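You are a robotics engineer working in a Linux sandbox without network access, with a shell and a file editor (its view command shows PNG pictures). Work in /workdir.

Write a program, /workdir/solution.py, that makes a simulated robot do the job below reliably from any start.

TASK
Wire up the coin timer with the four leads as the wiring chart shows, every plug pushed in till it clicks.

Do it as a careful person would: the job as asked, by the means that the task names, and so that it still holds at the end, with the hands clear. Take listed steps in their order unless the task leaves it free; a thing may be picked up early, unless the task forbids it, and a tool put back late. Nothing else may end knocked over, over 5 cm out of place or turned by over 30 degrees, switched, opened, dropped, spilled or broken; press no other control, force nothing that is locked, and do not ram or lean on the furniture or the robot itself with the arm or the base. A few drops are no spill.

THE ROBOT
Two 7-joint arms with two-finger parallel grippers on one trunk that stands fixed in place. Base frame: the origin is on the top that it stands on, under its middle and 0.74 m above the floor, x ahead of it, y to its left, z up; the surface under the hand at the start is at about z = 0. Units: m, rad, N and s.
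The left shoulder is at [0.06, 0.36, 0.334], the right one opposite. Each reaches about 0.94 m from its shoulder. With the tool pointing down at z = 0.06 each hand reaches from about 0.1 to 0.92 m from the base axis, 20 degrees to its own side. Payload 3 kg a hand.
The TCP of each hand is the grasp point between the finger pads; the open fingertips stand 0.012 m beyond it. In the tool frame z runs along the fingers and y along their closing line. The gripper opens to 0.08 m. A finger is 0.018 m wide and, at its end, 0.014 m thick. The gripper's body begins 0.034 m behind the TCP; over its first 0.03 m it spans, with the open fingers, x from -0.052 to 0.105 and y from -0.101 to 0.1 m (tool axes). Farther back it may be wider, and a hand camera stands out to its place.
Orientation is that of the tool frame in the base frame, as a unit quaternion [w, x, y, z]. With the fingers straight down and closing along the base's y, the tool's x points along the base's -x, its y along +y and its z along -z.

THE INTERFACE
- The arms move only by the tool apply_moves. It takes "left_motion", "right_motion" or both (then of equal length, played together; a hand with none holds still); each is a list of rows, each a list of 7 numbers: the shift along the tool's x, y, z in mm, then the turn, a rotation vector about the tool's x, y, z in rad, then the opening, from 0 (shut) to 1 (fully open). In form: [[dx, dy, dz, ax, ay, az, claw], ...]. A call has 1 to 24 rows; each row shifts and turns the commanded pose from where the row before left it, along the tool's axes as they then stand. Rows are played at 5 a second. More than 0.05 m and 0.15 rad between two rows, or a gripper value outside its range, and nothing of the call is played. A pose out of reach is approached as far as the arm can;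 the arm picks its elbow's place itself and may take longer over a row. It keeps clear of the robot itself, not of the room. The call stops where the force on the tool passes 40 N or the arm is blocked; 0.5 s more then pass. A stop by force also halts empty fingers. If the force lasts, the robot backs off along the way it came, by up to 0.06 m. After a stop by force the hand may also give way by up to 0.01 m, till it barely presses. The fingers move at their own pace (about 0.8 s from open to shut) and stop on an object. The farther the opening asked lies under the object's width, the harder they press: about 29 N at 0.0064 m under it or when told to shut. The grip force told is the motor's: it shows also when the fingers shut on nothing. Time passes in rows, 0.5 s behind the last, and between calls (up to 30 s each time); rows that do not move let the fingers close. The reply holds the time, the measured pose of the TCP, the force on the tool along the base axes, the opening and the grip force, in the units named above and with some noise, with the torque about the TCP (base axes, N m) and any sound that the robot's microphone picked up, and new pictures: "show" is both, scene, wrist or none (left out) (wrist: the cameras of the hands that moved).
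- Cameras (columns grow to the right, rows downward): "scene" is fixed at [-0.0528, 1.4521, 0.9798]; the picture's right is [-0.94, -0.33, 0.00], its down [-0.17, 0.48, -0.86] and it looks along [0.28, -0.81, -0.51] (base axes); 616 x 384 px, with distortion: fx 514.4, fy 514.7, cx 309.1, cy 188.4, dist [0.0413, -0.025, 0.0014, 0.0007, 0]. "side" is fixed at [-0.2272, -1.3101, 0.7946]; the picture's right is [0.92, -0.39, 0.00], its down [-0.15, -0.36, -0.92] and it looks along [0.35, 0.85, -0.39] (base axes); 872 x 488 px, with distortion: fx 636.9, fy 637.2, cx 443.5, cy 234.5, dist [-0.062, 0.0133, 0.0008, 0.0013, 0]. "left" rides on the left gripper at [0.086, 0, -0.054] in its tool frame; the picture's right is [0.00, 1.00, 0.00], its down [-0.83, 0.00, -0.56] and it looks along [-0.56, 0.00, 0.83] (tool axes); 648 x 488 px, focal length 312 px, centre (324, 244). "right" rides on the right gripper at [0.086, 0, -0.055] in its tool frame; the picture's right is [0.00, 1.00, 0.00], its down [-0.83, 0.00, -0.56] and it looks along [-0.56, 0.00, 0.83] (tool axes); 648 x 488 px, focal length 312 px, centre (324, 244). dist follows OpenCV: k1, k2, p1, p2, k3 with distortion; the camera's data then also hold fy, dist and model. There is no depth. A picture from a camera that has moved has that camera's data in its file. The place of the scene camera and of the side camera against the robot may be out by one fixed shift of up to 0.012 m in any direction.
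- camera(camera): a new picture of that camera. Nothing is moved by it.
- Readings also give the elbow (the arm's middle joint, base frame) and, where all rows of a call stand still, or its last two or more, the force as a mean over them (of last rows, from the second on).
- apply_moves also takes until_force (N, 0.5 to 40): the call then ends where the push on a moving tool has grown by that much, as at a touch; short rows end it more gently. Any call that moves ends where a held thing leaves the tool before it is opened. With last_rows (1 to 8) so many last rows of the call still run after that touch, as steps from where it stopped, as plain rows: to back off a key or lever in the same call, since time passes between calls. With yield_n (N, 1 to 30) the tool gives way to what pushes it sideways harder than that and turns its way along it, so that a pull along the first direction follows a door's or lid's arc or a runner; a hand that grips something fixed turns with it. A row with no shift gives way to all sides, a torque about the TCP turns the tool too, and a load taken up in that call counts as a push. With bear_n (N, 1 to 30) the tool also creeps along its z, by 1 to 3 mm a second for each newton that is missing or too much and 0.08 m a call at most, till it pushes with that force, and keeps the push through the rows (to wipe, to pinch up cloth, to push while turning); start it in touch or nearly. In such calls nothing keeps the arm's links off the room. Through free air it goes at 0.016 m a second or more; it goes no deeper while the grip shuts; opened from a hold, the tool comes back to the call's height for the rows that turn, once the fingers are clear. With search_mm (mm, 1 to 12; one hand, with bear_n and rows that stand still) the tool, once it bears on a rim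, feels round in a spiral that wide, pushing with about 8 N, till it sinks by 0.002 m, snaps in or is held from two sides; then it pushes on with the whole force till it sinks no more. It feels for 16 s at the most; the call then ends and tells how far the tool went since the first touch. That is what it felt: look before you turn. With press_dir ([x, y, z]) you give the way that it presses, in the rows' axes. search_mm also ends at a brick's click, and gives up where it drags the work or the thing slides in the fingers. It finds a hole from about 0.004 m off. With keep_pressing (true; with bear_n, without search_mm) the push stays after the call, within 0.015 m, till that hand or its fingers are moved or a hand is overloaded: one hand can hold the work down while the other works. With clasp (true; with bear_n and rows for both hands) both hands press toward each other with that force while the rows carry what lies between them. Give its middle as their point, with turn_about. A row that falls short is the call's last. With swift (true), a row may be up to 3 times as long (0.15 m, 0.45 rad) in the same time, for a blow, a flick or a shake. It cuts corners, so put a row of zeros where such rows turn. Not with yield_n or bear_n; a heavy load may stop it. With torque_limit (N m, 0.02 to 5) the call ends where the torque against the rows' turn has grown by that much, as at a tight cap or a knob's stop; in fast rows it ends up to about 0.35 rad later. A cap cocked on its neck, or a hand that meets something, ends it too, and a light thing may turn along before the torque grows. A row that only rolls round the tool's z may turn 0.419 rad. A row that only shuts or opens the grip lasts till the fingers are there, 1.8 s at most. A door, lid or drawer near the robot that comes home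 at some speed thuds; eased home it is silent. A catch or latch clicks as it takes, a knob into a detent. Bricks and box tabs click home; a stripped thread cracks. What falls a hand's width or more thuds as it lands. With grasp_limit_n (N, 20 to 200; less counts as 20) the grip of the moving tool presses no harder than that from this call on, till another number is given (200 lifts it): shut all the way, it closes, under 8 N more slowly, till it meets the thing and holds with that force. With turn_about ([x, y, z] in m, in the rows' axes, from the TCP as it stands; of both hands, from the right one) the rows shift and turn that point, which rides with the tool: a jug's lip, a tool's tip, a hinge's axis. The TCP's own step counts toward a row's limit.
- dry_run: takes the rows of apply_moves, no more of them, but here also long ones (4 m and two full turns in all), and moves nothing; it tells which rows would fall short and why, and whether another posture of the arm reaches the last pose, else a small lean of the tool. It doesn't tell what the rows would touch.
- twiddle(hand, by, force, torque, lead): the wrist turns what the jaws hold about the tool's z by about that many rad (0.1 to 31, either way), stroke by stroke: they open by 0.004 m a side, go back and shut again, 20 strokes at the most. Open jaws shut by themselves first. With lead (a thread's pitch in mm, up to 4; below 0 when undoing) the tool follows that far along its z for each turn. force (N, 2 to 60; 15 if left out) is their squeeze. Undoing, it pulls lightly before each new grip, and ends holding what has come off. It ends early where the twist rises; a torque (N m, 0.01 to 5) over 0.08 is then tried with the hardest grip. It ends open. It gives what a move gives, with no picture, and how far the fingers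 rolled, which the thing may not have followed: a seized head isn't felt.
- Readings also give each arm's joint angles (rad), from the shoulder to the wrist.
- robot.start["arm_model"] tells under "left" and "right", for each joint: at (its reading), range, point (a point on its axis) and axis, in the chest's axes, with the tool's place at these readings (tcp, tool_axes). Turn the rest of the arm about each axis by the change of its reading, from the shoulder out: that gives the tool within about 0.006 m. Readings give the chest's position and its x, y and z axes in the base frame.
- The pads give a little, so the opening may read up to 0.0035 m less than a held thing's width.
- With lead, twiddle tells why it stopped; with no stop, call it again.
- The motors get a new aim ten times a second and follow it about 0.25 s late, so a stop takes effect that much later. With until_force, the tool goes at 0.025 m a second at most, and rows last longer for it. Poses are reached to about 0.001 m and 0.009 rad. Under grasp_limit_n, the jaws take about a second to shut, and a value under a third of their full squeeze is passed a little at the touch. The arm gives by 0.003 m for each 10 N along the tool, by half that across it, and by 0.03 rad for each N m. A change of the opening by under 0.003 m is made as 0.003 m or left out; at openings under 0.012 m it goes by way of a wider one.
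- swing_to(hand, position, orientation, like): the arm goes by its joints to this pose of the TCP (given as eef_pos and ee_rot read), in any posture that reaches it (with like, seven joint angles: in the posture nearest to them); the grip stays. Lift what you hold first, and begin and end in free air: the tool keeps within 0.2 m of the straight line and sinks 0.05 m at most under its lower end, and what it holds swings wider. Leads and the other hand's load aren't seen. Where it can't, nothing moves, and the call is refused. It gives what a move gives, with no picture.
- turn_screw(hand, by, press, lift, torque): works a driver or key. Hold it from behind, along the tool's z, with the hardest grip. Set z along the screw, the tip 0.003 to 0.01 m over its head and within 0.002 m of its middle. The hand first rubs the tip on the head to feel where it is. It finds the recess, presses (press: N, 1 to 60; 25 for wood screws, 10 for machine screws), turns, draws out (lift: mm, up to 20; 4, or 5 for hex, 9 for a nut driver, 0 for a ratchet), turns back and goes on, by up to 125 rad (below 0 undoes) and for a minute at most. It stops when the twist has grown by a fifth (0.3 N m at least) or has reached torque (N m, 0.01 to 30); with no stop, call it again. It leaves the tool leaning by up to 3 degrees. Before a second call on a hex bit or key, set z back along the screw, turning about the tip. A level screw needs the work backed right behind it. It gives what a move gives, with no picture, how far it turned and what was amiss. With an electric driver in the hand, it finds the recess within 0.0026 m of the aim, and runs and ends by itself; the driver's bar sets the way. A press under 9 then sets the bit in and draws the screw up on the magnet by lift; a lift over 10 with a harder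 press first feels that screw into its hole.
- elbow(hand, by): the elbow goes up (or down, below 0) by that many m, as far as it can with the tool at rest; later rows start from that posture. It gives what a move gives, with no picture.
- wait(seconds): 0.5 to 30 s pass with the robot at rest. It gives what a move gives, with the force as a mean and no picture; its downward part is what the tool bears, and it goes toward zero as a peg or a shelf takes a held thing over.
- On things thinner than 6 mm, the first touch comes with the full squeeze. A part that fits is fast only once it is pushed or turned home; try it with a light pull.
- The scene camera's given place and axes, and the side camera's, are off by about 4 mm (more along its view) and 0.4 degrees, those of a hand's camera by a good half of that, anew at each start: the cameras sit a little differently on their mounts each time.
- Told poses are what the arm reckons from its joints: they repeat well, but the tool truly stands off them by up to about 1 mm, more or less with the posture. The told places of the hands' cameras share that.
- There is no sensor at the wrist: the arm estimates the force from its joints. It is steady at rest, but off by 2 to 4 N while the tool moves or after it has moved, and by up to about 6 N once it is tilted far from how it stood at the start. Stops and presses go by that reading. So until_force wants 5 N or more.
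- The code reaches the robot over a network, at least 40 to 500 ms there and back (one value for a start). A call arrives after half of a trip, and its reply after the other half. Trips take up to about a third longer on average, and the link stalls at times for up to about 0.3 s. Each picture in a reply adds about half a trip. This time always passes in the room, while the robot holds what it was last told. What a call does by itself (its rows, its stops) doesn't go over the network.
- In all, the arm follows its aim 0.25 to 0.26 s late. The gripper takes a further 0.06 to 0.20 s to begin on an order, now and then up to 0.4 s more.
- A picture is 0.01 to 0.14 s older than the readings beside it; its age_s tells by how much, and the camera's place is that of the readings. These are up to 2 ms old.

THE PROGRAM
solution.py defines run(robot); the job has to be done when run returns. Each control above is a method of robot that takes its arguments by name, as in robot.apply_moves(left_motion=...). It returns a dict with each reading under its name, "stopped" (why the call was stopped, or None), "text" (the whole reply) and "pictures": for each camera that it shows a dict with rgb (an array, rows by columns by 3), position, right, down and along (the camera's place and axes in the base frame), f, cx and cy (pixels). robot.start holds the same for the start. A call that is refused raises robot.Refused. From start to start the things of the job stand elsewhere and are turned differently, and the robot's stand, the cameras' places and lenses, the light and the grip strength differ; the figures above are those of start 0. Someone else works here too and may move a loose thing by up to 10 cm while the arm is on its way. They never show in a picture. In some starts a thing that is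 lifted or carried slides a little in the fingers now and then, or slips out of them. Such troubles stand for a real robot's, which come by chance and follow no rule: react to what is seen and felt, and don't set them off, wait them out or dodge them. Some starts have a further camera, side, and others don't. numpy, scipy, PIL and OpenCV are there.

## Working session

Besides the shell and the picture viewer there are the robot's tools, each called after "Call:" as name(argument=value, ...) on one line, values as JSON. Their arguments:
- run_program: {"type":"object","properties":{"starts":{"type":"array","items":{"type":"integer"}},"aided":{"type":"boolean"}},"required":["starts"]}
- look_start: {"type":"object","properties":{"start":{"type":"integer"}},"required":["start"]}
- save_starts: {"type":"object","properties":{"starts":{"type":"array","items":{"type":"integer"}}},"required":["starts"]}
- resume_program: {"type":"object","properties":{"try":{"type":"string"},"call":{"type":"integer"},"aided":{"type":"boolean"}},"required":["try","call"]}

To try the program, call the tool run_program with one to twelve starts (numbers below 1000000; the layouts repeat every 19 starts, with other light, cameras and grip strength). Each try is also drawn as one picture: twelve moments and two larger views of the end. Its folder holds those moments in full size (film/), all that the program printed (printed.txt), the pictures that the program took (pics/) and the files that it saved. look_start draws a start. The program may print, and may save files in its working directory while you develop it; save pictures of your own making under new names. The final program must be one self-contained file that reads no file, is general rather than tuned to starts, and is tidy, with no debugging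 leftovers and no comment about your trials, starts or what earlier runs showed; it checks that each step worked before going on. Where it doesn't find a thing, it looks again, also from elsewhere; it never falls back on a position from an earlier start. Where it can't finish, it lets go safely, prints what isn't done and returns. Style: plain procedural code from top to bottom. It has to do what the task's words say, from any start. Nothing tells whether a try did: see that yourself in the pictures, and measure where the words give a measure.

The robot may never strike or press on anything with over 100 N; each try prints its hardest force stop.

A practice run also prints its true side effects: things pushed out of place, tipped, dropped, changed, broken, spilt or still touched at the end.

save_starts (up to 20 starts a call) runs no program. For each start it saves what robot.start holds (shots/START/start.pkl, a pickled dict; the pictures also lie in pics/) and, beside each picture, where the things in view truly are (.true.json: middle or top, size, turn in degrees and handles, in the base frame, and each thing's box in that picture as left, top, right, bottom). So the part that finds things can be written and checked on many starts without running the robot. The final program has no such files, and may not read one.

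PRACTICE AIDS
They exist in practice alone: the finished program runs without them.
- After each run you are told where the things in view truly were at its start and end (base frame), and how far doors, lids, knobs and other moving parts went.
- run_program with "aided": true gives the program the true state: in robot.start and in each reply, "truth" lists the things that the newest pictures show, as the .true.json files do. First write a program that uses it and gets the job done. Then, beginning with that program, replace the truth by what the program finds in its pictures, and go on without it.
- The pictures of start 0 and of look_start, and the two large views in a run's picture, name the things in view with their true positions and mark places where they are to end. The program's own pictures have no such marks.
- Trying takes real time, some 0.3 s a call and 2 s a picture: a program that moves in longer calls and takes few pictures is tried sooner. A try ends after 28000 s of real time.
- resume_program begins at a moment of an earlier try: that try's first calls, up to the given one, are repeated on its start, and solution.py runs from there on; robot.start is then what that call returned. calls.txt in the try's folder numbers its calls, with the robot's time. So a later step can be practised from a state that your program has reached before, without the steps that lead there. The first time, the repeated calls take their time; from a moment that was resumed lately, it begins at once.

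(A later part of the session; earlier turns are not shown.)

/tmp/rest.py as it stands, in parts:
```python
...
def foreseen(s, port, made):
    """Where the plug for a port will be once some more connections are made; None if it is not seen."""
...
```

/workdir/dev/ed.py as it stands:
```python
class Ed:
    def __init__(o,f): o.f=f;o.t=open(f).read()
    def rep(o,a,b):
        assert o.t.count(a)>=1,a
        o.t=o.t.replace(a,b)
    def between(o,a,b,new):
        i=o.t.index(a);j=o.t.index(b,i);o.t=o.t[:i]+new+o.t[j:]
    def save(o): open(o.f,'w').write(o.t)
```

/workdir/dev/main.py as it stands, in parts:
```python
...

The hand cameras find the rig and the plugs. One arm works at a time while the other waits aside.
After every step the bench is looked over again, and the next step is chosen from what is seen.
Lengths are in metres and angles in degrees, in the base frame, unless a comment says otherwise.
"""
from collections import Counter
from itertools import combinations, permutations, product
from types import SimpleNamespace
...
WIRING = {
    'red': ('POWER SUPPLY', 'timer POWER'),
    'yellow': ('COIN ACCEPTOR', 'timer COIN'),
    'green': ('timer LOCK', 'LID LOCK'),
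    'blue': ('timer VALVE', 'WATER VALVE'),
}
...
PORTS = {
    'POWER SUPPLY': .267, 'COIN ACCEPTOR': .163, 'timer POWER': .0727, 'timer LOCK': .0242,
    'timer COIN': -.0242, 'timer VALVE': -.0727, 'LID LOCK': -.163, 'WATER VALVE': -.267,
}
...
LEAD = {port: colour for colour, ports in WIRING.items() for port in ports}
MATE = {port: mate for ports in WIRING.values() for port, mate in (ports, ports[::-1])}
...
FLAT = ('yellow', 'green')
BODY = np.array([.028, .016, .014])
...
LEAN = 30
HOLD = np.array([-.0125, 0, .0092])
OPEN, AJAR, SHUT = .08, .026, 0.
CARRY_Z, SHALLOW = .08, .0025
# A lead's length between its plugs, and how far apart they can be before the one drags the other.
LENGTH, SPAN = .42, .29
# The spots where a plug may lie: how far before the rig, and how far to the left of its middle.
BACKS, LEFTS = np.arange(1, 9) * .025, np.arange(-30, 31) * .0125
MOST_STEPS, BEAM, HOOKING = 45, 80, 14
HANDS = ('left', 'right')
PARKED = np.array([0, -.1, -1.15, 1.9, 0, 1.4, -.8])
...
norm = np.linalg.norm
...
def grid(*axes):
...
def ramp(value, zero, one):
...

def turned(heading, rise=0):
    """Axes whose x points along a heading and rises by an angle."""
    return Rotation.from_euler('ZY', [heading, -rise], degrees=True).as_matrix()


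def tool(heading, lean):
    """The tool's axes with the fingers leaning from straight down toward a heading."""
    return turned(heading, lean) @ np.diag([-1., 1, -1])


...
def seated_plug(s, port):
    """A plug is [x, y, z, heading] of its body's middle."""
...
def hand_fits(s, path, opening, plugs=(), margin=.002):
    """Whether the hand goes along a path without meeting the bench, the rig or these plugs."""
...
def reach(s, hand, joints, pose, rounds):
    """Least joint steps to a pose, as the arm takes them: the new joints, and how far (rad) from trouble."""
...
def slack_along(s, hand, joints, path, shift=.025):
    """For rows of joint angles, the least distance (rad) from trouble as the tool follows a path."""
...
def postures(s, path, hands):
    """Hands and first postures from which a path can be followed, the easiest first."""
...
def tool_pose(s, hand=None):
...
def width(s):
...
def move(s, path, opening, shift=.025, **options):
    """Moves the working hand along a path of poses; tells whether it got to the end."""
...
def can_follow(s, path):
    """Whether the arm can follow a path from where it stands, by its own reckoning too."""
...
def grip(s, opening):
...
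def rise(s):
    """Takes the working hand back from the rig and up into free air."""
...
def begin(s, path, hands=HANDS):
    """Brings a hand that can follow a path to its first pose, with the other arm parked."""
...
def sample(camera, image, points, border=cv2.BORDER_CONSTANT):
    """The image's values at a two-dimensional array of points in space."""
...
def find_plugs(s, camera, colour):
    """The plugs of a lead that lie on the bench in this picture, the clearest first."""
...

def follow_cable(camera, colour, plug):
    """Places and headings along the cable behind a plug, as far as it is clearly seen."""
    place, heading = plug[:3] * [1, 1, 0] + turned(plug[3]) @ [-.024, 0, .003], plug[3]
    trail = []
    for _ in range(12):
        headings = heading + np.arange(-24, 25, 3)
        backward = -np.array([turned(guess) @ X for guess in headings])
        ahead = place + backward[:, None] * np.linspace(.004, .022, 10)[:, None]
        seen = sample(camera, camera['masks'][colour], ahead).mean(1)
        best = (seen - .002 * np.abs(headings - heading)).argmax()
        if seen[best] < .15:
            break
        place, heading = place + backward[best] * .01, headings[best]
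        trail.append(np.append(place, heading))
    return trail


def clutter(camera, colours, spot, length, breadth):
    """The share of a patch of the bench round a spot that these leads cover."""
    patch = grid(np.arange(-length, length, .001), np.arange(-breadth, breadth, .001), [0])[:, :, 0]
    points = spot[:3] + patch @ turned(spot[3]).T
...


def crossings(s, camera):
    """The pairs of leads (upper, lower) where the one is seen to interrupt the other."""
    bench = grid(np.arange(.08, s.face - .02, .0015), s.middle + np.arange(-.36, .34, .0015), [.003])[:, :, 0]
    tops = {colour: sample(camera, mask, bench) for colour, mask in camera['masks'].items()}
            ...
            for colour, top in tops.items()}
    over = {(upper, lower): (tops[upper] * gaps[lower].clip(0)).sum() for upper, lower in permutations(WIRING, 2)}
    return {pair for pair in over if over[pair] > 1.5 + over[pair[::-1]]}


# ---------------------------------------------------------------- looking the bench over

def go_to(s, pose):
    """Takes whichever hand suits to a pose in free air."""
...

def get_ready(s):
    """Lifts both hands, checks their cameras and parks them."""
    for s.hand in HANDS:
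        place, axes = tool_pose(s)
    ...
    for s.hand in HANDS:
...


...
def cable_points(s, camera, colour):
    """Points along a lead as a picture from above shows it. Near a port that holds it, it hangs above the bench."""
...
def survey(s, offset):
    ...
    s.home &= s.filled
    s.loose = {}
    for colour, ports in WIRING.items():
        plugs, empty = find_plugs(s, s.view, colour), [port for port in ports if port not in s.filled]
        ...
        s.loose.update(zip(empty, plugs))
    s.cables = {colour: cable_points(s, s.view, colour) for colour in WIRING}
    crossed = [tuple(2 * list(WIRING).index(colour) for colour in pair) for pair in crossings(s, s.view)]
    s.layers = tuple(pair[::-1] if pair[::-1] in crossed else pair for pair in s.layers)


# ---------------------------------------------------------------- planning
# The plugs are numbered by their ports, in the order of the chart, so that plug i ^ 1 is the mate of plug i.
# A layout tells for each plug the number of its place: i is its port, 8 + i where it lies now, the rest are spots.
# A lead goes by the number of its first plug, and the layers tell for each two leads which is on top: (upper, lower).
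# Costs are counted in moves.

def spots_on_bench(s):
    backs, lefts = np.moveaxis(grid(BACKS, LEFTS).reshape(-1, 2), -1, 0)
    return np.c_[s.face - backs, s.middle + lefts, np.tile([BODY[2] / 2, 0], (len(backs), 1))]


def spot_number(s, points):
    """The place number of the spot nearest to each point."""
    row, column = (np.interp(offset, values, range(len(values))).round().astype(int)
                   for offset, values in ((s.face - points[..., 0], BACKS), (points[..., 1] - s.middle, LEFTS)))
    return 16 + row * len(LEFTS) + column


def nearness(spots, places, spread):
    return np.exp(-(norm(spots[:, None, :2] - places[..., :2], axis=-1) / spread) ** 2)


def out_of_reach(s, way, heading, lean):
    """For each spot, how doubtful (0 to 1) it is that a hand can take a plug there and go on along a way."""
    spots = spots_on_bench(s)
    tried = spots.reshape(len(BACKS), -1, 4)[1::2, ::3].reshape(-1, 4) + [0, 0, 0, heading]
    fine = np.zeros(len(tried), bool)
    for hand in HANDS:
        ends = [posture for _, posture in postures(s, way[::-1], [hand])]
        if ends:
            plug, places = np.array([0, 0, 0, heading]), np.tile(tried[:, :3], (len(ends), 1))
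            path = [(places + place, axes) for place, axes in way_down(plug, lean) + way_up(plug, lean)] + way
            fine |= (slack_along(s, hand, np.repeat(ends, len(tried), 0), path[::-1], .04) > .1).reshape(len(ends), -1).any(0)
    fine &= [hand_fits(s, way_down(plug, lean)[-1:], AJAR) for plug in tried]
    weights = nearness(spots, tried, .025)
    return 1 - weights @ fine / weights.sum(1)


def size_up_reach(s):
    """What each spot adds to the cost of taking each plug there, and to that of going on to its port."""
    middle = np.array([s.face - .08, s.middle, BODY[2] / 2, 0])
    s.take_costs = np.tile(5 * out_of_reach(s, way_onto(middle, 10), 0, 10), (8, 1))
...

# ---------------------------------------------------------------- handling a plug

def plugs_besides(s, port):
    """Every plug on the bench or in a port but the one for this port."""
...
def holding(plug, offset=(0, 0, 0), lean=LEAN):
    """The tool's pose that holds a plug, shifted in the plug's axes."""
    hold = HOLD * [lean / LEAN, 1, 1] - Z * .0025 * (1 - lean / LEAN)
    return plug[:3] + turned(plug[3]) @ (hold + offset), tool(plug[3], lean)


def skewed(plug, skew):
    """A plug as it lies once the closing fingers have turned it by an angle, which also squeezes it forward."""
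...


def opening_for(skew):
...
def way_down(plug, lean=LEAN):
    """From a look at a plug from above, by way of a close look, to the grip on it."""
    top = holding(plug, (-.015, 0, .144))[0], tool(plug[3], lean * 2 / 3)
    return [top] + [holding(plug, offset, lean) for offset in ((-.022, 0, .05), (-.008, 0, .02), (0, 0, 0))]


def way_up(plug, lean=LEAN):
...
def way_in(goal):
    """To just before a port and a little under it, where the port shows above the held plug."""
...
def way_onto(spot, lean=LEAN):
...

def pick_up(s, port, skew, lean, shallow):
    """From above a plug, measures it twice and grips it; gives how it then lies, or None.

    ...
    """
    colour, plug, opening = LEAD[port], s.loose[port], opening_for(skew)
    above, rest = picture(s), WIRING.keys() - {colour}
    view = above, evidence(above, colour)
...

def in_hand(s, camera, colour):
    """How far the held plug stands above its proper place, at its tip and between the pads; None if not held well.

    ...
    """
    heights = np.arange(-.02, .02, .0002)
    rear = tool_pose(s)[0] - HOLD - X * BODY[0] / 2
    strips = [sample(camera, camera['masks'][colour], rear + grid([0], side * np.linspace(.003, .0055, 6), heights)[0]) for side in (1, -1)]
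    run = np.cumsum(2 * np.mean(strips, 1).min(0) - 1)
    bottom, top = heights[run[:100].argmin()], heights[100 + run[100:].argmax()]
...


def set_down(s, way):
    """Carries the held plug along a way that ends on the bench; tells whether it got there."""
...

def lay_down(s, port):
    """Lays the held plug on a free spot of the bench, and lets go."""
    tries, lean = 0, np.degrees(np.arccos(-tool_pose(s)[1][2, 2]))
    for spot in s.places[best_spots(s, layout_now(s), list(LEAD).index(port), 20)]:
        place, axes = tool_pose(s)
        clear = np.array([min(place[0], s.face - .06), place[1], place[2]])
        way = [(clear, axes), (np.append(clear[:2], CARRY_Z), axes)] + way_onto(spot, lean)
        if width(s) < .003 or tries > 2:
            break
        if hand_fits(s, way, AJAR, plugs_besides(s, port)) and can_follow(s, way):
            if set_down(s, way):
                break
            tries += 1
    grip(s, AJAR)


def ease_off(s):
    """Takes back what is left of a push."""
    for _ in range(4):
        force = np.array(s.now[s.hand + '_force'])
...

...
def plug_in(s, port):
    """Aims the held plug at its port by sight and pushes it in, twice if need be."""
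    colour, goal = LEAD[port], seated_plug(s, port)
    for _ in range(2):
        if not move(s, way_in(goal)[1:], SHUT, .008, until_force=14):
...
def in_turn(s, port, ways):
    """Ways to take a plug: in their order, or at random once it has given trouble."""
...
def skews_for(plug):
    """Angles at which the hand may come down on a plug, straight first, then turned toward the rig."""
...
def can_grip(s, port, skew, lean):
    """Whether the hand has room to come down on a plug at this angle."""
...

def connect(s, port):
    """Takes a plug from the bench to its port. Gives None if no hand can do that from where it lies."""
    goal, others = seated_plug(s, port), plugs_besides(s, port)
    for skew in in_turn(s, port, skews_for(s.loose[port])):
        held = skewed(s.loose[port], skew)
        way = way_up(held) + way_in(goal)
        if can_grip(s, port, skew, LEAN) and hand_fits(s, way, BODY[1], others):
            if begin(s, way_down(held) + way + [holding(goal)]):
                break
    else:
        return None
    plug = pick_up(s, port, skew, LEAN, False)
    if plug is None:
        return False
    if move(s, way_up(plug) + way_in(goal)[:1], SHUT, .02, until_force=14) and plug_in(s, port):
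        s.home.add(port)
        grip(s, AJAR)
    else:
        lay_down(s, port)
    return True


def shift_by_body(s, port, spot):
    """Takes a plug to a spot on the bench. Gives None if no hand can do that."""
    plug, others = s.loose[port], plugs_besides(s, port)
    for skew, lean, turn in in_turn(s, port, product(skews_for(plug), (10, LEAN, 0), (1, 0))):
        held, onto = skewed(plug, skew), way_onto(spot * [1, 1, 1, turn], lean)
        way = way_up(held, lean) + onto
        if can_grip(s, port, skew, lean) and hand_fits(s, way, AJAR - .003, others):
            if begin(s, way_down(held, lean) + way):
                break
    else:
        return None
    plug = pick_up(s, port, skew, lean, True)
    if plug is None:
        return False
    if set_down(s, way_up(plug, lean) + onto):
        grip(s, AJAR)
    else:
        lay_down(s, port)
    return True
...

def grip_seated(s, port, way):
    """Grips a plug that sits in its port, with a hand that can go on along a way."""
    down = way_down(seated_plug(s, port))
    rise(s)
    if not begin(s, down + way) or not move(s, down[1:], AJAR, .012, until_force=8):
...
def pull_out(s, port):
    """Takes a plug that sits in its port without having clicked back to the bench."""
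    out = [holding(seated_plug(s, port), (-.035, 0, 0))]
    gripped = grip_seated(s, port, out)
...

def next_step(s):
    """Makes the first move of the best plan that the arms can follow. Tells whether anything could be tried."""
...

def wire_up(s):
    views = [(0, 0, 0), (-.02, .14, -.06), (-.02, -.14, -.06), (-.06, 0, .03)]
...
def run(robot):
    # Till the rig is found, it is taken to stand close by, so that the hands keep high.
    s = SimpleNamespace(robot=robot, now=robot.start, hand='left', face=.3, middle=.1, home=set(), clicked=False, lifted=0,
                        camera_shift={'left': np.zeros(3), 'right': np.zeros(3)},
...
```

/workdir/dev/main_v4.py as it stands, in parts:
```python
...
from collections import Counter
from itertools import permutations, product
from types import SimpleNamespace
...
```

```bash
cd /workdir/dev; sed -n 1,25p p1.py; cat > w1.py <<'E'
from ed import Ed
import shutil
shutil.copy('main_v5.py','main.py')
e=Ed('main.py')
e.rep("""The hand cameras find the rig and the plugs. One arm works at a time while the other waits aside.
After every step the bench is looked over again, and the next step is chosen from what is seen.""",
"""The hand cameras find the rig and the plugs. One arm works at a time while the other waits aside.
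The leads are wired one after the other. One that lies under another, or far from its ports, is first
lifted clear and laid down anew. After every step the bench is looked over again.""")
e.rep("from collections import Counter\nfrom itertools import combinations, permutations, product","from itertools import permutations, product")
e.rep("'POWER SUPPLY': .267, 'COIN ACCEPTOR': .163,","'POWER SUPPLY': .2655, 'COIN ACCEPTOR': .1625,")
e.rep("'LID LOCK': -.163, 'WATER VALVE': -.267,","'LID LOCK': -.1625, 'WATER VALVE': -.2655,")
e.between("CARRY_Z, SHALLOW","HANDS =","""CARRY_Z, SHALLOW = .08, .0025
# A lead's length between its plugs, and the height at which a hand holds it clear of the bench.
LENGTH, LIFT_Z = .42, .47
# The spots where a plug may lie: how far before the rig, and how far to the left of its middle.
BACKS, LEFTS = np.arange(2, 11) * .025, np.arange(-26, 29) * .0125
MOST_STEPS = 50
""")
e.between("def turned(","def tool(",'''def turned(heading, rise=0, roll=0):
    """Axes whose x points along a heading and rises by an angle, rolled about that x."""
    return Rotation.from_euler('ZYX', [heading, -rise, roll], degrees=True).as_matrix()


''')
e.between("def follow_cable(","def clutter(","")
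e.between('''    """The pairs of leads (upper, lower) where''','    bench = grid(np.arange(.08, s.face - .02','''    """For each two leads (upper, lower), how clearly the one is seen to interrupt the other."""
''')
e.between("    over = {(upper, lower):","\n\n# ---------------------------------------------------------------- looking","""    return {(upper, lower): (tops[upper] * gaps[lower].clip(0)).sum() for upper, lower in permutations(WIRING, 2)}
""")
e.between("    s.loose = {}\n    for colour, ports in WIRING.items():","# ---------------------------------------------------------------- planning",'''    s.cables = {colour: cable_points(s, s.view, colour) for colour in WIRING}
    s.loose = {}
    for colour, ports in WIRING.items():
        plugs, empty = find_plugs(s, s.view, colour), [port for port in ports if port not in s.filled]
        left = Y + sum(turned(plug[3]) @ Y for plug in plugs)
        plugs.sort(key=lambda plug: -plug[:3] @ left)
        if len(plugs) == 1 and ((s.cables[colour] - plugs[0][:3]) @ left).sum() > 0:
            empty.reverse()
        s.loose.update(zip(empty, plugs))
    # The stack lists the leads from the lowest to the uppermost. It stays as it was unless a crossing tells otherwise.
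    over = crossings(s, s.view)
    s.stack = max(permutations(s.stack), key=lambda stack: sum(
        over[upper, lower] + 1.5 * (s.stack.index(upper) > s.stack.index(lower))
        for lower, upper in combinations(stack, 2)))


''')
e.rep("import permutations, product","import combinations, permutations, product")
e.between("# The plugs are numbered by their ports","# ---------------------------------------------------------------- handling a plug",'''# The plugs are numbered by their ports, in the order of the chart, so that plug i ^ 1 is the mate of plug i.
# A layout tells for each plug the number of its place: i is its port and 8 + i where it lies now. Then come
# the spots on the bench, and last the same spots as the rough places where a dangling plug comes down.
# A move is (plug taken, its new place, its mate's new place). Costs are counted in moves.

def plugs_of(colour):
    return [i for i, port in enumerate(LEAD) if LEAD[port] == colour]


def outward(i):
    """1 for the left plug of a lead, -1 for the right one."""
    return 1 - 2 * (i % 2)


def layout_now(s):
    return tuple(i + 8 * (port not in s.filled) for i, port in enumerate(LEAD))


def spots_on_bench(s):
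    backs, lefts = np.moveaxis(grid(BACKS, LEFTS).reshape(-1, 2), -1, 0)
    return np.c_[s.face - backs, s.middle + lefts, np.tile([BODY[2] / 2, 0], (len(backs), 1))]


def nearness(spots, places, spread):
    return np.exp(-(cdist(spots[:, :2], places[:, :2]) / spread) ** 2)


def out_of_reach(s, hands, way, heading, lean):
    """For each spot, how doubtful (0 to 1) it is that one of these hands can take a plug there and go on along a way."""
    spots = spots_on_bench(s)
    tried = spots.reshape(len(BACKS), -1, 4)[::2, ::3].reshape(-1, 4) + [0, 0, 0, heading]
    fine = np.zeros(len(tried), bool)
    for hand in hands:
        ends = [posture for _, posture in postures(s, way[::-1], [hand])]
        if ends:
            plug, places = np.array([0, 0, 0, heading]), np.tile(tried[:, :3], (len(ends), 1))
            path = [(places + place, axes) for place, axes in way_down(plug, lean) + way_up(plug, lean)] + way
            fine |= (slack_along(s, hand, np.repeat(ends, len(tried), 0), path[::-1], .04) > .1).reshape(len(ends), -1).any(0)
    fine &= [hand_fits(s, way_down(plug, lean)[-1:], AJAR) for plug in tried]
    weights = nearness(spots, tried, .025)
    return 1 - weights @ fine / weights.sum(1)


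def size_up_reach(s):
    """Finds where each hand can take a plug, and from where a plug can go on to each port.

    A round plug may go in rolled about its axis, which brings a far port within reach.
    """
    easy = (np.array([s.face - .1, y, BODY[2] / 2, 0]) for y in (-.08, .12))
    s.hand_doubts = np.array([out_of_reach(s, [hand], way_onto(spot, 10), 0, 10) for hand, spot in zip(HANDS, easy)])
    s.goals, s.port_doubts = {}, []
    for i, port in enumerate(LEAD):
        goals = [np.append(seated_plug(s, port), [0, roll]) for roll in ([0] if LEAD[port] in FLAT else [0, 20, 35])]
        doubts = [out_of_reach(s, HANDS, way_in(goal) + [holding(goal)], 20 * outward(i), LEAN) for goal in goals]
        best = np.argmin([doubt.mean() + goal[5] / 250 for doubt, goal in zip(doubts, goals)])
        s.goals[port] = goals[best]
        s.port_doubts.append(doubts[best])


def prepare_plan(s):
    """Lists the places, and what it costs to have a plug or a pair of plugs at each with no other lead about."""
    seats, spots = [seated_plug(s, port) for port in LEAD], spots_on_bench(s)
    # A plug that is not seen is taken to lie beside its mate.
    lying = [s.loose.get(port, s.loose.get(MATE[port], seats[i ^ 1] - [.1, 0, 0, 0]) + [0, .12 * outward(i), 0, 0])
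             for i, port in enumerate(LEAD)]
    s.places = np.vstack([seats, lying, spots, spots])
    s.spots, s.rough = 16 + np.arange(len(spots)), np.arange(len(s.places)) >= 16 + len(spots)
    s.foreseen, s.barred = {}, np.zeros((8, 3, len(spots)))
    nearest = cdist(s.places[:, :2], spots[:, :2]).argmin(1)
    s.taking, s.going_on = 5 * s.hand_doubts[:, nearest], 1 + 4 * np.array(s.port_doubts)[:, nearest]
    s.taking[:, :8], s.going_on[:, :8], s.gripping = 0, 0, np.zeros(len(s.places))
    for i, port in enumerate(LEAD):
        s.gripping[8 + i] = 1.5 * s.setbacks[port] + 3 * (port in s.on_edge) if port in s.loose else 50
        fits = [hand_fits(s, way_down(skewed(lying[i], skew))[-1:], opening_for(skew)) for skew in skews_for(lying[i])]
        s.going_on[i, 8 + i] += s.unfit[port] + 6 * (port in s.on_edge) + (0 if fits[0] else .7 if any(fits) else 6)
        s.gripping[8 + i] += 6 * (not any(fits))
    # The strain on a lead, for each place of its left plug (rows) and of its right plug (columns).
    s.strain = 400 * (cdist(s.places[:, :2], s.places[:, :2]) - .22).clip(0) ** 2
    s.strain += 8 * ramp(s.places[:, 1, None] - s.places[:, 1], .075, 0)
    # Where the mate comes down if a left or a right plug is lifted to a spot, with a narrow and with a wide bow.
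    backs = np.where(s.face - spots[:, 0] > .16, spots[:, 0], s.face - .1)
    aims = [[np.c_[backs, spots[:, 1] - side * gap] for gap in (.125, .175)] for side in (1, -1)]
    misses = np.array([[cdist(aim, spots[:, :2]) for aim in pair] for pair in aims])
    s.landings = 16 + len(spots) + misses.argmin(3)
    s.laying = 2 * np.abs(s.face - spots[:, 0] - .09)
    s.off_bench = 50 * (misses.min(3) > .005)


def sprung(i, plug, mate):
    """The heading that the springy cable gives plug i, lying so far from its mate."""
    side, gap = outward(i), plug[:2] - mate[:2]
    least = np.degrees(np.arctan2(-gap[0], side * gap[1])) + min(550 * (norm(gap) - .2), 60)
    return side * max(side * plug[3], least) if norm(gap) > .17 else plug[3]


def bow(ends):
    """Points along the cable between two plugs."""
    part = np.linspace(0, 1, 48)[:, None]
    chord = ends[0, :2] + (ends[1, :2] - ends[0, :2]) * part ** 2 * (3 - 2 * part)
    first, last = np.c_[np.cos(np.radians(ends[:, 3])), np.sin(np.radians(ends[:, 3]))]
    bows = chord - np.linspace(0, 1, 26)[:, None, None] * part * (1 - part) * (first * (1 - part) + last * part)
    return bows[np.abs(norm(np.diff(bows, axis=1), axis=2).sum(1) - LENGTH).argmin()]


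def foresee(s, layout, colour):
    """A lead in a layout: its points, how much (0 to 1) it hinders the fingers at each place, and whether it is wired."""
    left, right = plugs_of(colour)
    pair = layout[left], layout[right]
    if (colour, pair) not in s.foreseen:
        ends, as_seen = s.places[list(pair)], pair == layout_now(s)[left:right + 1]
        for end in (0, 1):
            if pair[end] >= 8 and not as_seen:
                ends[end, 3] = sprung(end, ends[end], ends[1 - end])
        points = np.r_[ends[:, :2], s.cables[colour][:, :2] if as_seen else bow(ends)]
        widths = np.where(np.arange(len(points)) < 2, .024, .009)
        for seat in ends[np.array(pair) < 8]:
            widths = np.maximum(widths, .02 * ramp(norm(points - seat[:2], axis=1), .15, .1))
        dx, dy = (points[:, axis] - s.places[:, axis, None] for axis in (0, 1))
        cos, sin = (turn(np.radians(s.places[:, 3:])) for turn in (np.cos, np.sin))
        ahead, aside = dx * cos + dy * sin, dy * cos - dx * sin
        clear = (np.hypot(np.maximum(np.abs(ahead + .004) - .02, 0), aside) - widths).min(1)
        hinders = np.where(s.rough, .2 * ramp(clear, .04, -.015), ramp(clear, .009 if as_seen else .016, 0))
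        hinders[:8] = 0
        s.foreseen[colour, pair] = SimpleNamespace(points=points, hinders=hinders, wired=max(pair) < 8)
    return s.foreseen[colour, pair]


def weighed_down(s, layout, stack, colour):
    """What it costs to draw a lead out from under the others: more if they are loose themselves."""
    lead, uppers = foresee(s, layout, colour), (foresee(s, layout, upper) for upper in stack[stack.index(colour) + 1:])
    return sum(.5 if upper.wired else 2.5 for upper in uppers if cdist(upper.points, lead.points).min() < .009)


def hindrance(s, layout, colour):
    return np.max([foresee(s, layout, other).hinders for other in WIRING if other != colour], 0)


def moves_of(s, layout, stack, colour):
    """The moves that take a lead's plugs to spots, and their costs.

    For each plug there are three kinds: a step with the mate left lying, and a lift into a narrow or a wide bow.
    """
    hinders, weight = hindrance(s, layout, colour), weighed_down(s, layout, stack, colour)
    moves, costs = [], []
    for i in plugs_of(colour):
        here, mate = layout[i], layout[i ^ 1]
        take = 1 + .2 * s.moved[colour] + s.gripping[here] + 6 * hinders[here] + s.barred[i]
        take += (s.taking[:, here, None] + s.taking[:, s.spots]).min(0) + s.laying + 3 * hinders[s.spots]
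        take[0] += (s.strain.T if i % 2 else s.strain)[s.spots, mate] + 5 * (weight > 0) + 50 * (here < 8)
        take[1:] += .4 + weight + s.off_bench[i % 2] + 3 * (here < 8) + 50 * (mate < 8)
        mates = np.vstack([np.full(len(s.spots), mate), s.landings[i % 2]])
        moves.append(np.stack(np.broadcast_arrays(i, s.spots, mates), -1))
        costs.append(take)
    return np.reshape(moves, (-1, 3)), np.ravel(costs)


def wiring_costs(s, layout, colour, lefts, rights):
    """What it costs to plug in a lead from these places of its plugs: with the left one first, and with the right one."""
    left, right = plugs_of(colour)
    grips = s.gripping + 6 * hindrance(s, layout, colour)
    both = grips[lefts] + s.going_on[left, lefts] + grips[rights] + s.going_on[right, rights]
    return both + np.array([s.strain[left, rights] + 50 * (lefts < 8), s.strain[lefts, right] + 50 * (rights < 8)])


def lead_outlook(s, layout, stack, colour):
    """What it would cost to wire a lead next, and the first move of that."""
    left, right = plugs_of(colour)
    moves, costs = moves_of(s, layout, stack, colour)
    lefts, rights = np.where(moves[:, 0] == left, moves[:, 1:].T, moves[:, :0:-1].T)
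    to_go = np.abs(s.places[lefts, 1] - s.places[left, 1]) + np.abs(s.places[rights, 1] - s.places[right, 1])
    costs = costs + np.minimum(wiring_costs(s, layout, colour, lefts, rights).min(0), 4.5 + 4 * to_go)
    at_once = wiring_costs(s, layout, colour, layout[left], layout[right]) + 5 * (weighed_down(s, layout, stack, colour) > 0)
    # A plug that came down by itself goes first, since it may lie on its edge.
    at_once += [.3 * (list(LEAD)[i ^ 1] in s.landed) for i in (left, right)]
    first = left + int(at_once.argmin())
    return min((at_once.min(), (first, first, layout[first ^ 1])), (costs.min(), tuple(moves[costs.argmin()])))


def after_move(layout, stack, move):
    """The layout and the stack after a move, which leaves its lead on top."""
    after, colour = list(layout), list(LEAD.values())[move[0]]
    after[move[0]], after[move[0] ^ 1] = move[1:]
    return tuple(after), tuple(sorted(stack, key=lambda other: other == colour))


def outlook(s, layout, stack):
    """What it would cost to wire all leads in the best order, and the first move of that."""
    seated = {colour: sum(layout[i] < 8 for i in plugs_of(colour)) for colour in WIRING}
    key = layout, tuple(colour if seated[colour] < 2 else None for colour in stack)
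    if key not in s.foreseen:
        options = []
        for colour in (colour for colour in WIRING if seated[colour] < 2):
            (left, right), (cost, move) = plugs_of(colour), lead_outlook(s, layout, stack, colour)
            cost += 1.5 * (seated[colour] == 0 and 1 in seated.values())
            options.append((cost + outlook(s, *after_move(layout, stack, (left, left, right)))[0], move))
        s.foreseen[key] = min(options, default=(0, None))
    return s.foreseen[key]


def plan(s):
    """The best next move: the first for the lead whose turn it is, unless it pays to make room before."""
    layout = layout_now(s)
    s.foreseen = {}
    best = outlook(s, layout, s.stack)
    for colour in WIRING:
        moves, costs = moves_of(s, layout, s.stack, colour)
        # The cheapest move of each kind to each patch of the bench is tried.
        patches = np.c_[moves[:, 0], s.rough[moves[:, 2]], s.places[moves[:, 1], :2] // [.075, .05]]
        order = np.argsort(costs)[:(costs < 4).sum()]
        for k in order[np.unique(patches[order], axis=0, return_index=True)[1]]:
            best = min(best, (costs[k] + .3 + outlook(s, *after_move(layout, s.stack, moves[k]))[0], tuple(moves[k])))
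    return best


''')
e.between("    return plug[:3] + turned(plug[3]) @ (hold + offset)","def skewed(","""    return plug[:3] + turned(*plug[3:]) @ (hold + offset), turned(*plug[3:]) @ tool(0, lean)


""")
e.rep("    top = holding(plug, (-.015, 0, .144))[0], tool(plug[3], lean * 2 / 3)","    top = holding(plug, (-.015, 0, .144))[0], holding(plug, lean=lean * 2 / 3)[1]")
e.rep('''def pick_up(s, port, skew''','''def way_aloft(s, over, landing, spot, lean):
    """Up till a lead dangles, across to above a landing place, and down so that its mate lies there and its cable in a bow."""
    ahead, between = min(landing[0] + .06, s.face - .02), (landing[1] + spot[1]) / 2
    stations = [(*over[:2], .3), (*over[:2], LIFT_Z), (ahead, landing[1], LIFT_Z), (ahead, landing[1], .4),
                (landing[0], landing[1], .36), (landing[0] - .05, between, .25), (spot[0] - .03, spot[1], .13)]
    return [(np.array(station), tool(0, lean)) for station in stations]


def pick_up(s, port, skew''')
e.rep('''def in_hand(s, camera, colour):''','''def in_hand(s, camera, port):''')
e.between("    rear = tool_pose(s)[0] - HOLD - X * BODY[0] / 2","    run = np.cumsum","""    axes, mask = turned(*s.goals[port][3:]), camera['masks'][LEAD[port]]
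    rear = tool_pose(s)[0] - axes @ (HOLD + X * BODY[0] / 2)
    strips = [sample(camera, mask, rear + grid([0], side * np.linspace(.003, .0055, 6), heights)[0] @ axes.T) for side in (1, -1)]
""")
e.rep("in_hand(s, camera, colour)","in_hand(s, camera, port)")
e.rep("    colour, goal = LEAD[port], seated_plug(s, port)\n    for _ in range(2):","    colour, goal = LEAD[port], s.goals[port].copy()\n    for _ in range(2):")
e.between("def lay_down(s, port):","def ease_off(",'''def lay_down(s, port):
    """Lays the held plug on a free spot of the bench, and lets go."""
    i, layout, tries = list(LEAD).index(port), layout_now(s), 0
    costs = (s.strain.T if i % 2 else s.strain)[s.spots, layout[i ^ 1]] + s.going_on[i, s.spots] + s.laying
    costs += 6 * hindrance(s, layout, LEAD[port])[s.spots] + 4 * norm(s.places[s.spots, :2] - tool_pose(s)[0][:2], axis=1)
    for spot in s.places[s.spots[np.argsort(costs)[:90:3]]]:
        place, axes = tool_pose(s)
        clear = np.array([min(place[0], s.face - .06), place[1], place[2]])
        way = [(clear, axes), (np.append(clear[:2], CARRY_Z), axes)] + way_onto(spot, s.lean)
        if width(s) < .003 or tries > 2:
            break
        if hand_fits(s, way, AJAR, plugs_besides(s, port)) and can_follow(s, way):
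            if set_down(s, way):
                break
            tries += 1
    grip(s, AJAR)


''')
e.rep("""    colour, plug, opening = LEAD[port], s.loose[port], opening_for(skew)
""","""    colour, plug, opening, s.lean = LEAD[port], s.loose[port], opening_for(skew), lean
""")
e.between("def connect(s, port):","def grip_seated(",'''def connect(s, port):
    """Takes a plug from the bench to its port. Gives None if no hand can do that from where it lies."""
    goal, others = s.goals[port], plugs_besides(s, port)
    for skew in in_turn(s, port, skews_for(s.loose[port])):
        held = skewed(s.loose[port], skew)
        way = way_up(held) + way_in(goal)
        if can_grip(s, port, skew, LEAN) and hand_fits(s, way, BODY[1], others):
            if begin(s, way_down(held) + way + [holding(goal)]):
                break
    else:
        return None
    plug = pick_up(s, port, skew, LEAN, False)
    if plug is None:
        return False
    if LEAD[port] in FLAT and width(s) < BODY[2]:
        s.on_edge.add(port)
        grip(s, AJAR)
    elif move(s, way_up(plug) + way_in(goal)[:1], SHUT, .02, until_force=14) and plug_in(s, port):
        s.home.add(port)
        grip(s, AJAR)
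    else:
        lay_down(s, port)
    return True


def shift(s, port, spot, landing):
    """Takes a plug to a spot on the bench; with a landing place, it lifts the whole lead and lays the mate there.

    Gives None if no hand can do that.
    """
    plug, others = s.loose[port], plugs_besides(s, port)
    # A lead that lies under another is drawn straight up, so that it does not wind round it.
    free = not weighed_down(s, layout_now(s), s.stack, LEAD[port]) and landing is not None
    overs = np.linspace(s.loose.get(MATE[port], plug), plug, 3) if free else [plug]
    grips = [way for way in in_turn(s, port, product(skews_for(plug), (10, LEAN, 0))) if can_grip(s, port, *way)]
    for (skew, lean), over in product(grips[:4], overs):
        held, onto = skewed(plug, skew), way_onto(spot, lean)
        aloft = [] if landing is None else way_aloft(s, np.minimum(over, s.face - .03), landing, spot, lean)
        way = way_up(held, lean) + aloft + onto
        if hand_fits(s, way, AJAR - .003, others) and begin(s, way_down(held, lean) + way):
            break
    else:
        return None
    plug = pick_up(s, port, skew, lean, True)
    if plug is None:
        return False
    lifted = move(s, way_up(plug, lean) + aloft[:3], SHUT, .02, until_force=12)
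    if lifted and (not aloft or move(s, aloft[3:], SHUT, .012)) and set_down(s, onto):
        grip(s, AJAR)
    else:
        lay_down(s, port)
    return True


''')
e.rep("    down = way_down(seated_plug(s, port))\n    rise(s)","    down, s.lean = way_down(s.goals[port]), LEAN\n    rise(s)")
e.rep('''    """Takes a plug that sits in its port without having clicked back to the bench."""
    out = [holding(seated_plug(s, port), (-.035, 0, 0))]''','''    """Takes a plug from its port back to the bench."""
    out = [holding(s.goals[port], (-.035, 0, 0))]''')
e.between("def next_step(s):","def wire_up(s):",'''def make_move(s, i, place, mate):
    """Tells whether a move was made, or gives None if no hand can make it."""
    port, spot = list(LEAD)[i], s.places[place].copy()
    if port in s.filled:
        return pull_out(s, port)
    if place == i:
        return connect(s, port)
    spot[3] = outward(i) * np.clip(outward(i) * sprung(i, spot, s.places[mate]), 0, 25)
    return shift(s, port, spot, s.places[mate] if s.rough[mate] else None)


def next_step(s):
    """Makes the best move that the arms can follow. Tells whether anything could be tried."""
    prepare_plan(s)
    if any(pull_out(s, port) for port in s.filled - s.home):
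        return True
    for _ in range(12):
        _, (i, place, mate) = plan(s)
        port = list(LEAD)[i]
        if port not in s.loose and port not in s.filled:
            break
        done = make_move(s, i, place, mate)
        if done:
            s.stack = after_move(layout_now(s), s.stack, (i, place, mate))[1]
            s.setbacks = {other: count / 2 for other, count in s.setbacks.items()}
            s.setbacks[port] = s.unfit[port] = 0
            s.moved[LEAD[port]] += place != i
            s.landed.discard(port)
            if s.rough[mate]:
                s.setbacks[MATE[port]] = s.unfit[MATE[port]] = 0
                s.landed.add(MATE[port])
                s.on_edge -= {port, MATE[port]}
        if done is not None:
            s.setbacks[port] += not done
            return True
        # What no hand can do is made dearer, and the next best move is sought.
        if place == i:
            s.unfit[port] += 3
            s.going_on[i, 8 + i] += 3
        else:
            kinds = slice(1, 3) if s.rough[mate] else slice(0, 1)
            s.barred[i, kinds] += .4 + 5 * nearness(s.places[s.spots], s.places[[place]], .035)[:, 0]
    return False


''')
e.between("    s = SimpleNamespace(robot=robot","    try:\n        get_ready","""    s = SimpleNamespace(robot=robot, now=robot.start, hand='left', face=.3, middle=.1, dice=np.random.default_rng(0),
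                        camera_shift={hand: np.zeros(3) for hand in HANDS}, grey={hand: np.ones(3) for hand in HANDS},
                        clicked=False, lifted=0, lean=LEAN, stack=tuple(WIRING), home=set(), landed=set(), on_edge=set(),
                        setbacks=dict.fromkeys(PORTS, 0), unfit=dict.fromkeys(PORTS, 0), moved=dict.fromkeys(WIRING, 0))
""")
e.save()
E
python w1.py; python -m py_compile main.py; python -m pyflakes main.py 2>/dev/null; wc -l main.py
```

```text
from off import *
import main as M,time,sys,cv2
SH=['rL','rR','yL','yR','gL','gR','bL','bR']
def fm(s,moves): return ' '.join(SH[i]+('' if p==i else '(%.0f,%.0f)'%((s.face-s.places[p,0])*1e3,(s.places[p,1]-s.middle)*1e3)) for i,p in moves)
import os
def tables(s):
    f='/tmp/reach_%d_%d.pkl'%(s.face*100+.5,s.middle*100+.5)
    if not os.path.exists(f): size_up_reach(s);pickle.dump((s.take_costs,s.port_costs),open(f,'wb'))
    s.take_costs,s.port_costs=pickle.load(open(f,'rb'))
def synth(k):
    s=state(k);o={}
    for c,p in LAY[k][2]:o.setdefault(c,[]).append(p)
    s.cables={}
    for c,ports in WIRING.items():
        s.loose.update(zip(ports,o[c]));s.cables[c]=np.c_[bow(np.array(o[c])),np.zeros(36)]
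    s.layers=((0,4),(6,4),(2,4),(6,0),(2,0),(2,6))
    s.moves=();s.setbacks=dict.fromkeys(PORTS,0);tables(s);prepare_plan(s);return s
def detail(s,mv):
    now=layout_now(s);under=s.layers
    o=[];lay=now
    for m in mv:
        a=awkward(s,lay,m[0]);l=hooking(s,lay,under,m[0])[m[1]]+hooking(s,lay,under,m[0]^1)[s.dragged[m[1],lay[m[0]^1]]];pc=placing_costs(s,lay,m[0])[m[1]]-1
        after,layers=after_move(s,lay,under,*m)
        o.append(fm(s,[m])+('a%.1f'%a if a>.15 else '')+('l%.1f'%l if l else '')+('p%.1f'%pc if pc>.65 else '')+('t%.1f'%tk if (tk:=s.taking[m[0],lay[m[0]]]+(m[0]==m[1])*s.going_on[m[0],lay[m[0]]])>.3 else '')+('>'+fm(s,[(m[0]^1,after[m[0]^1])])[2:] if after[m[0]^1]!=lay[m[0]^1] else ''));lay,under=after,layers
    return ' '.join(o)
1193 main.py
```

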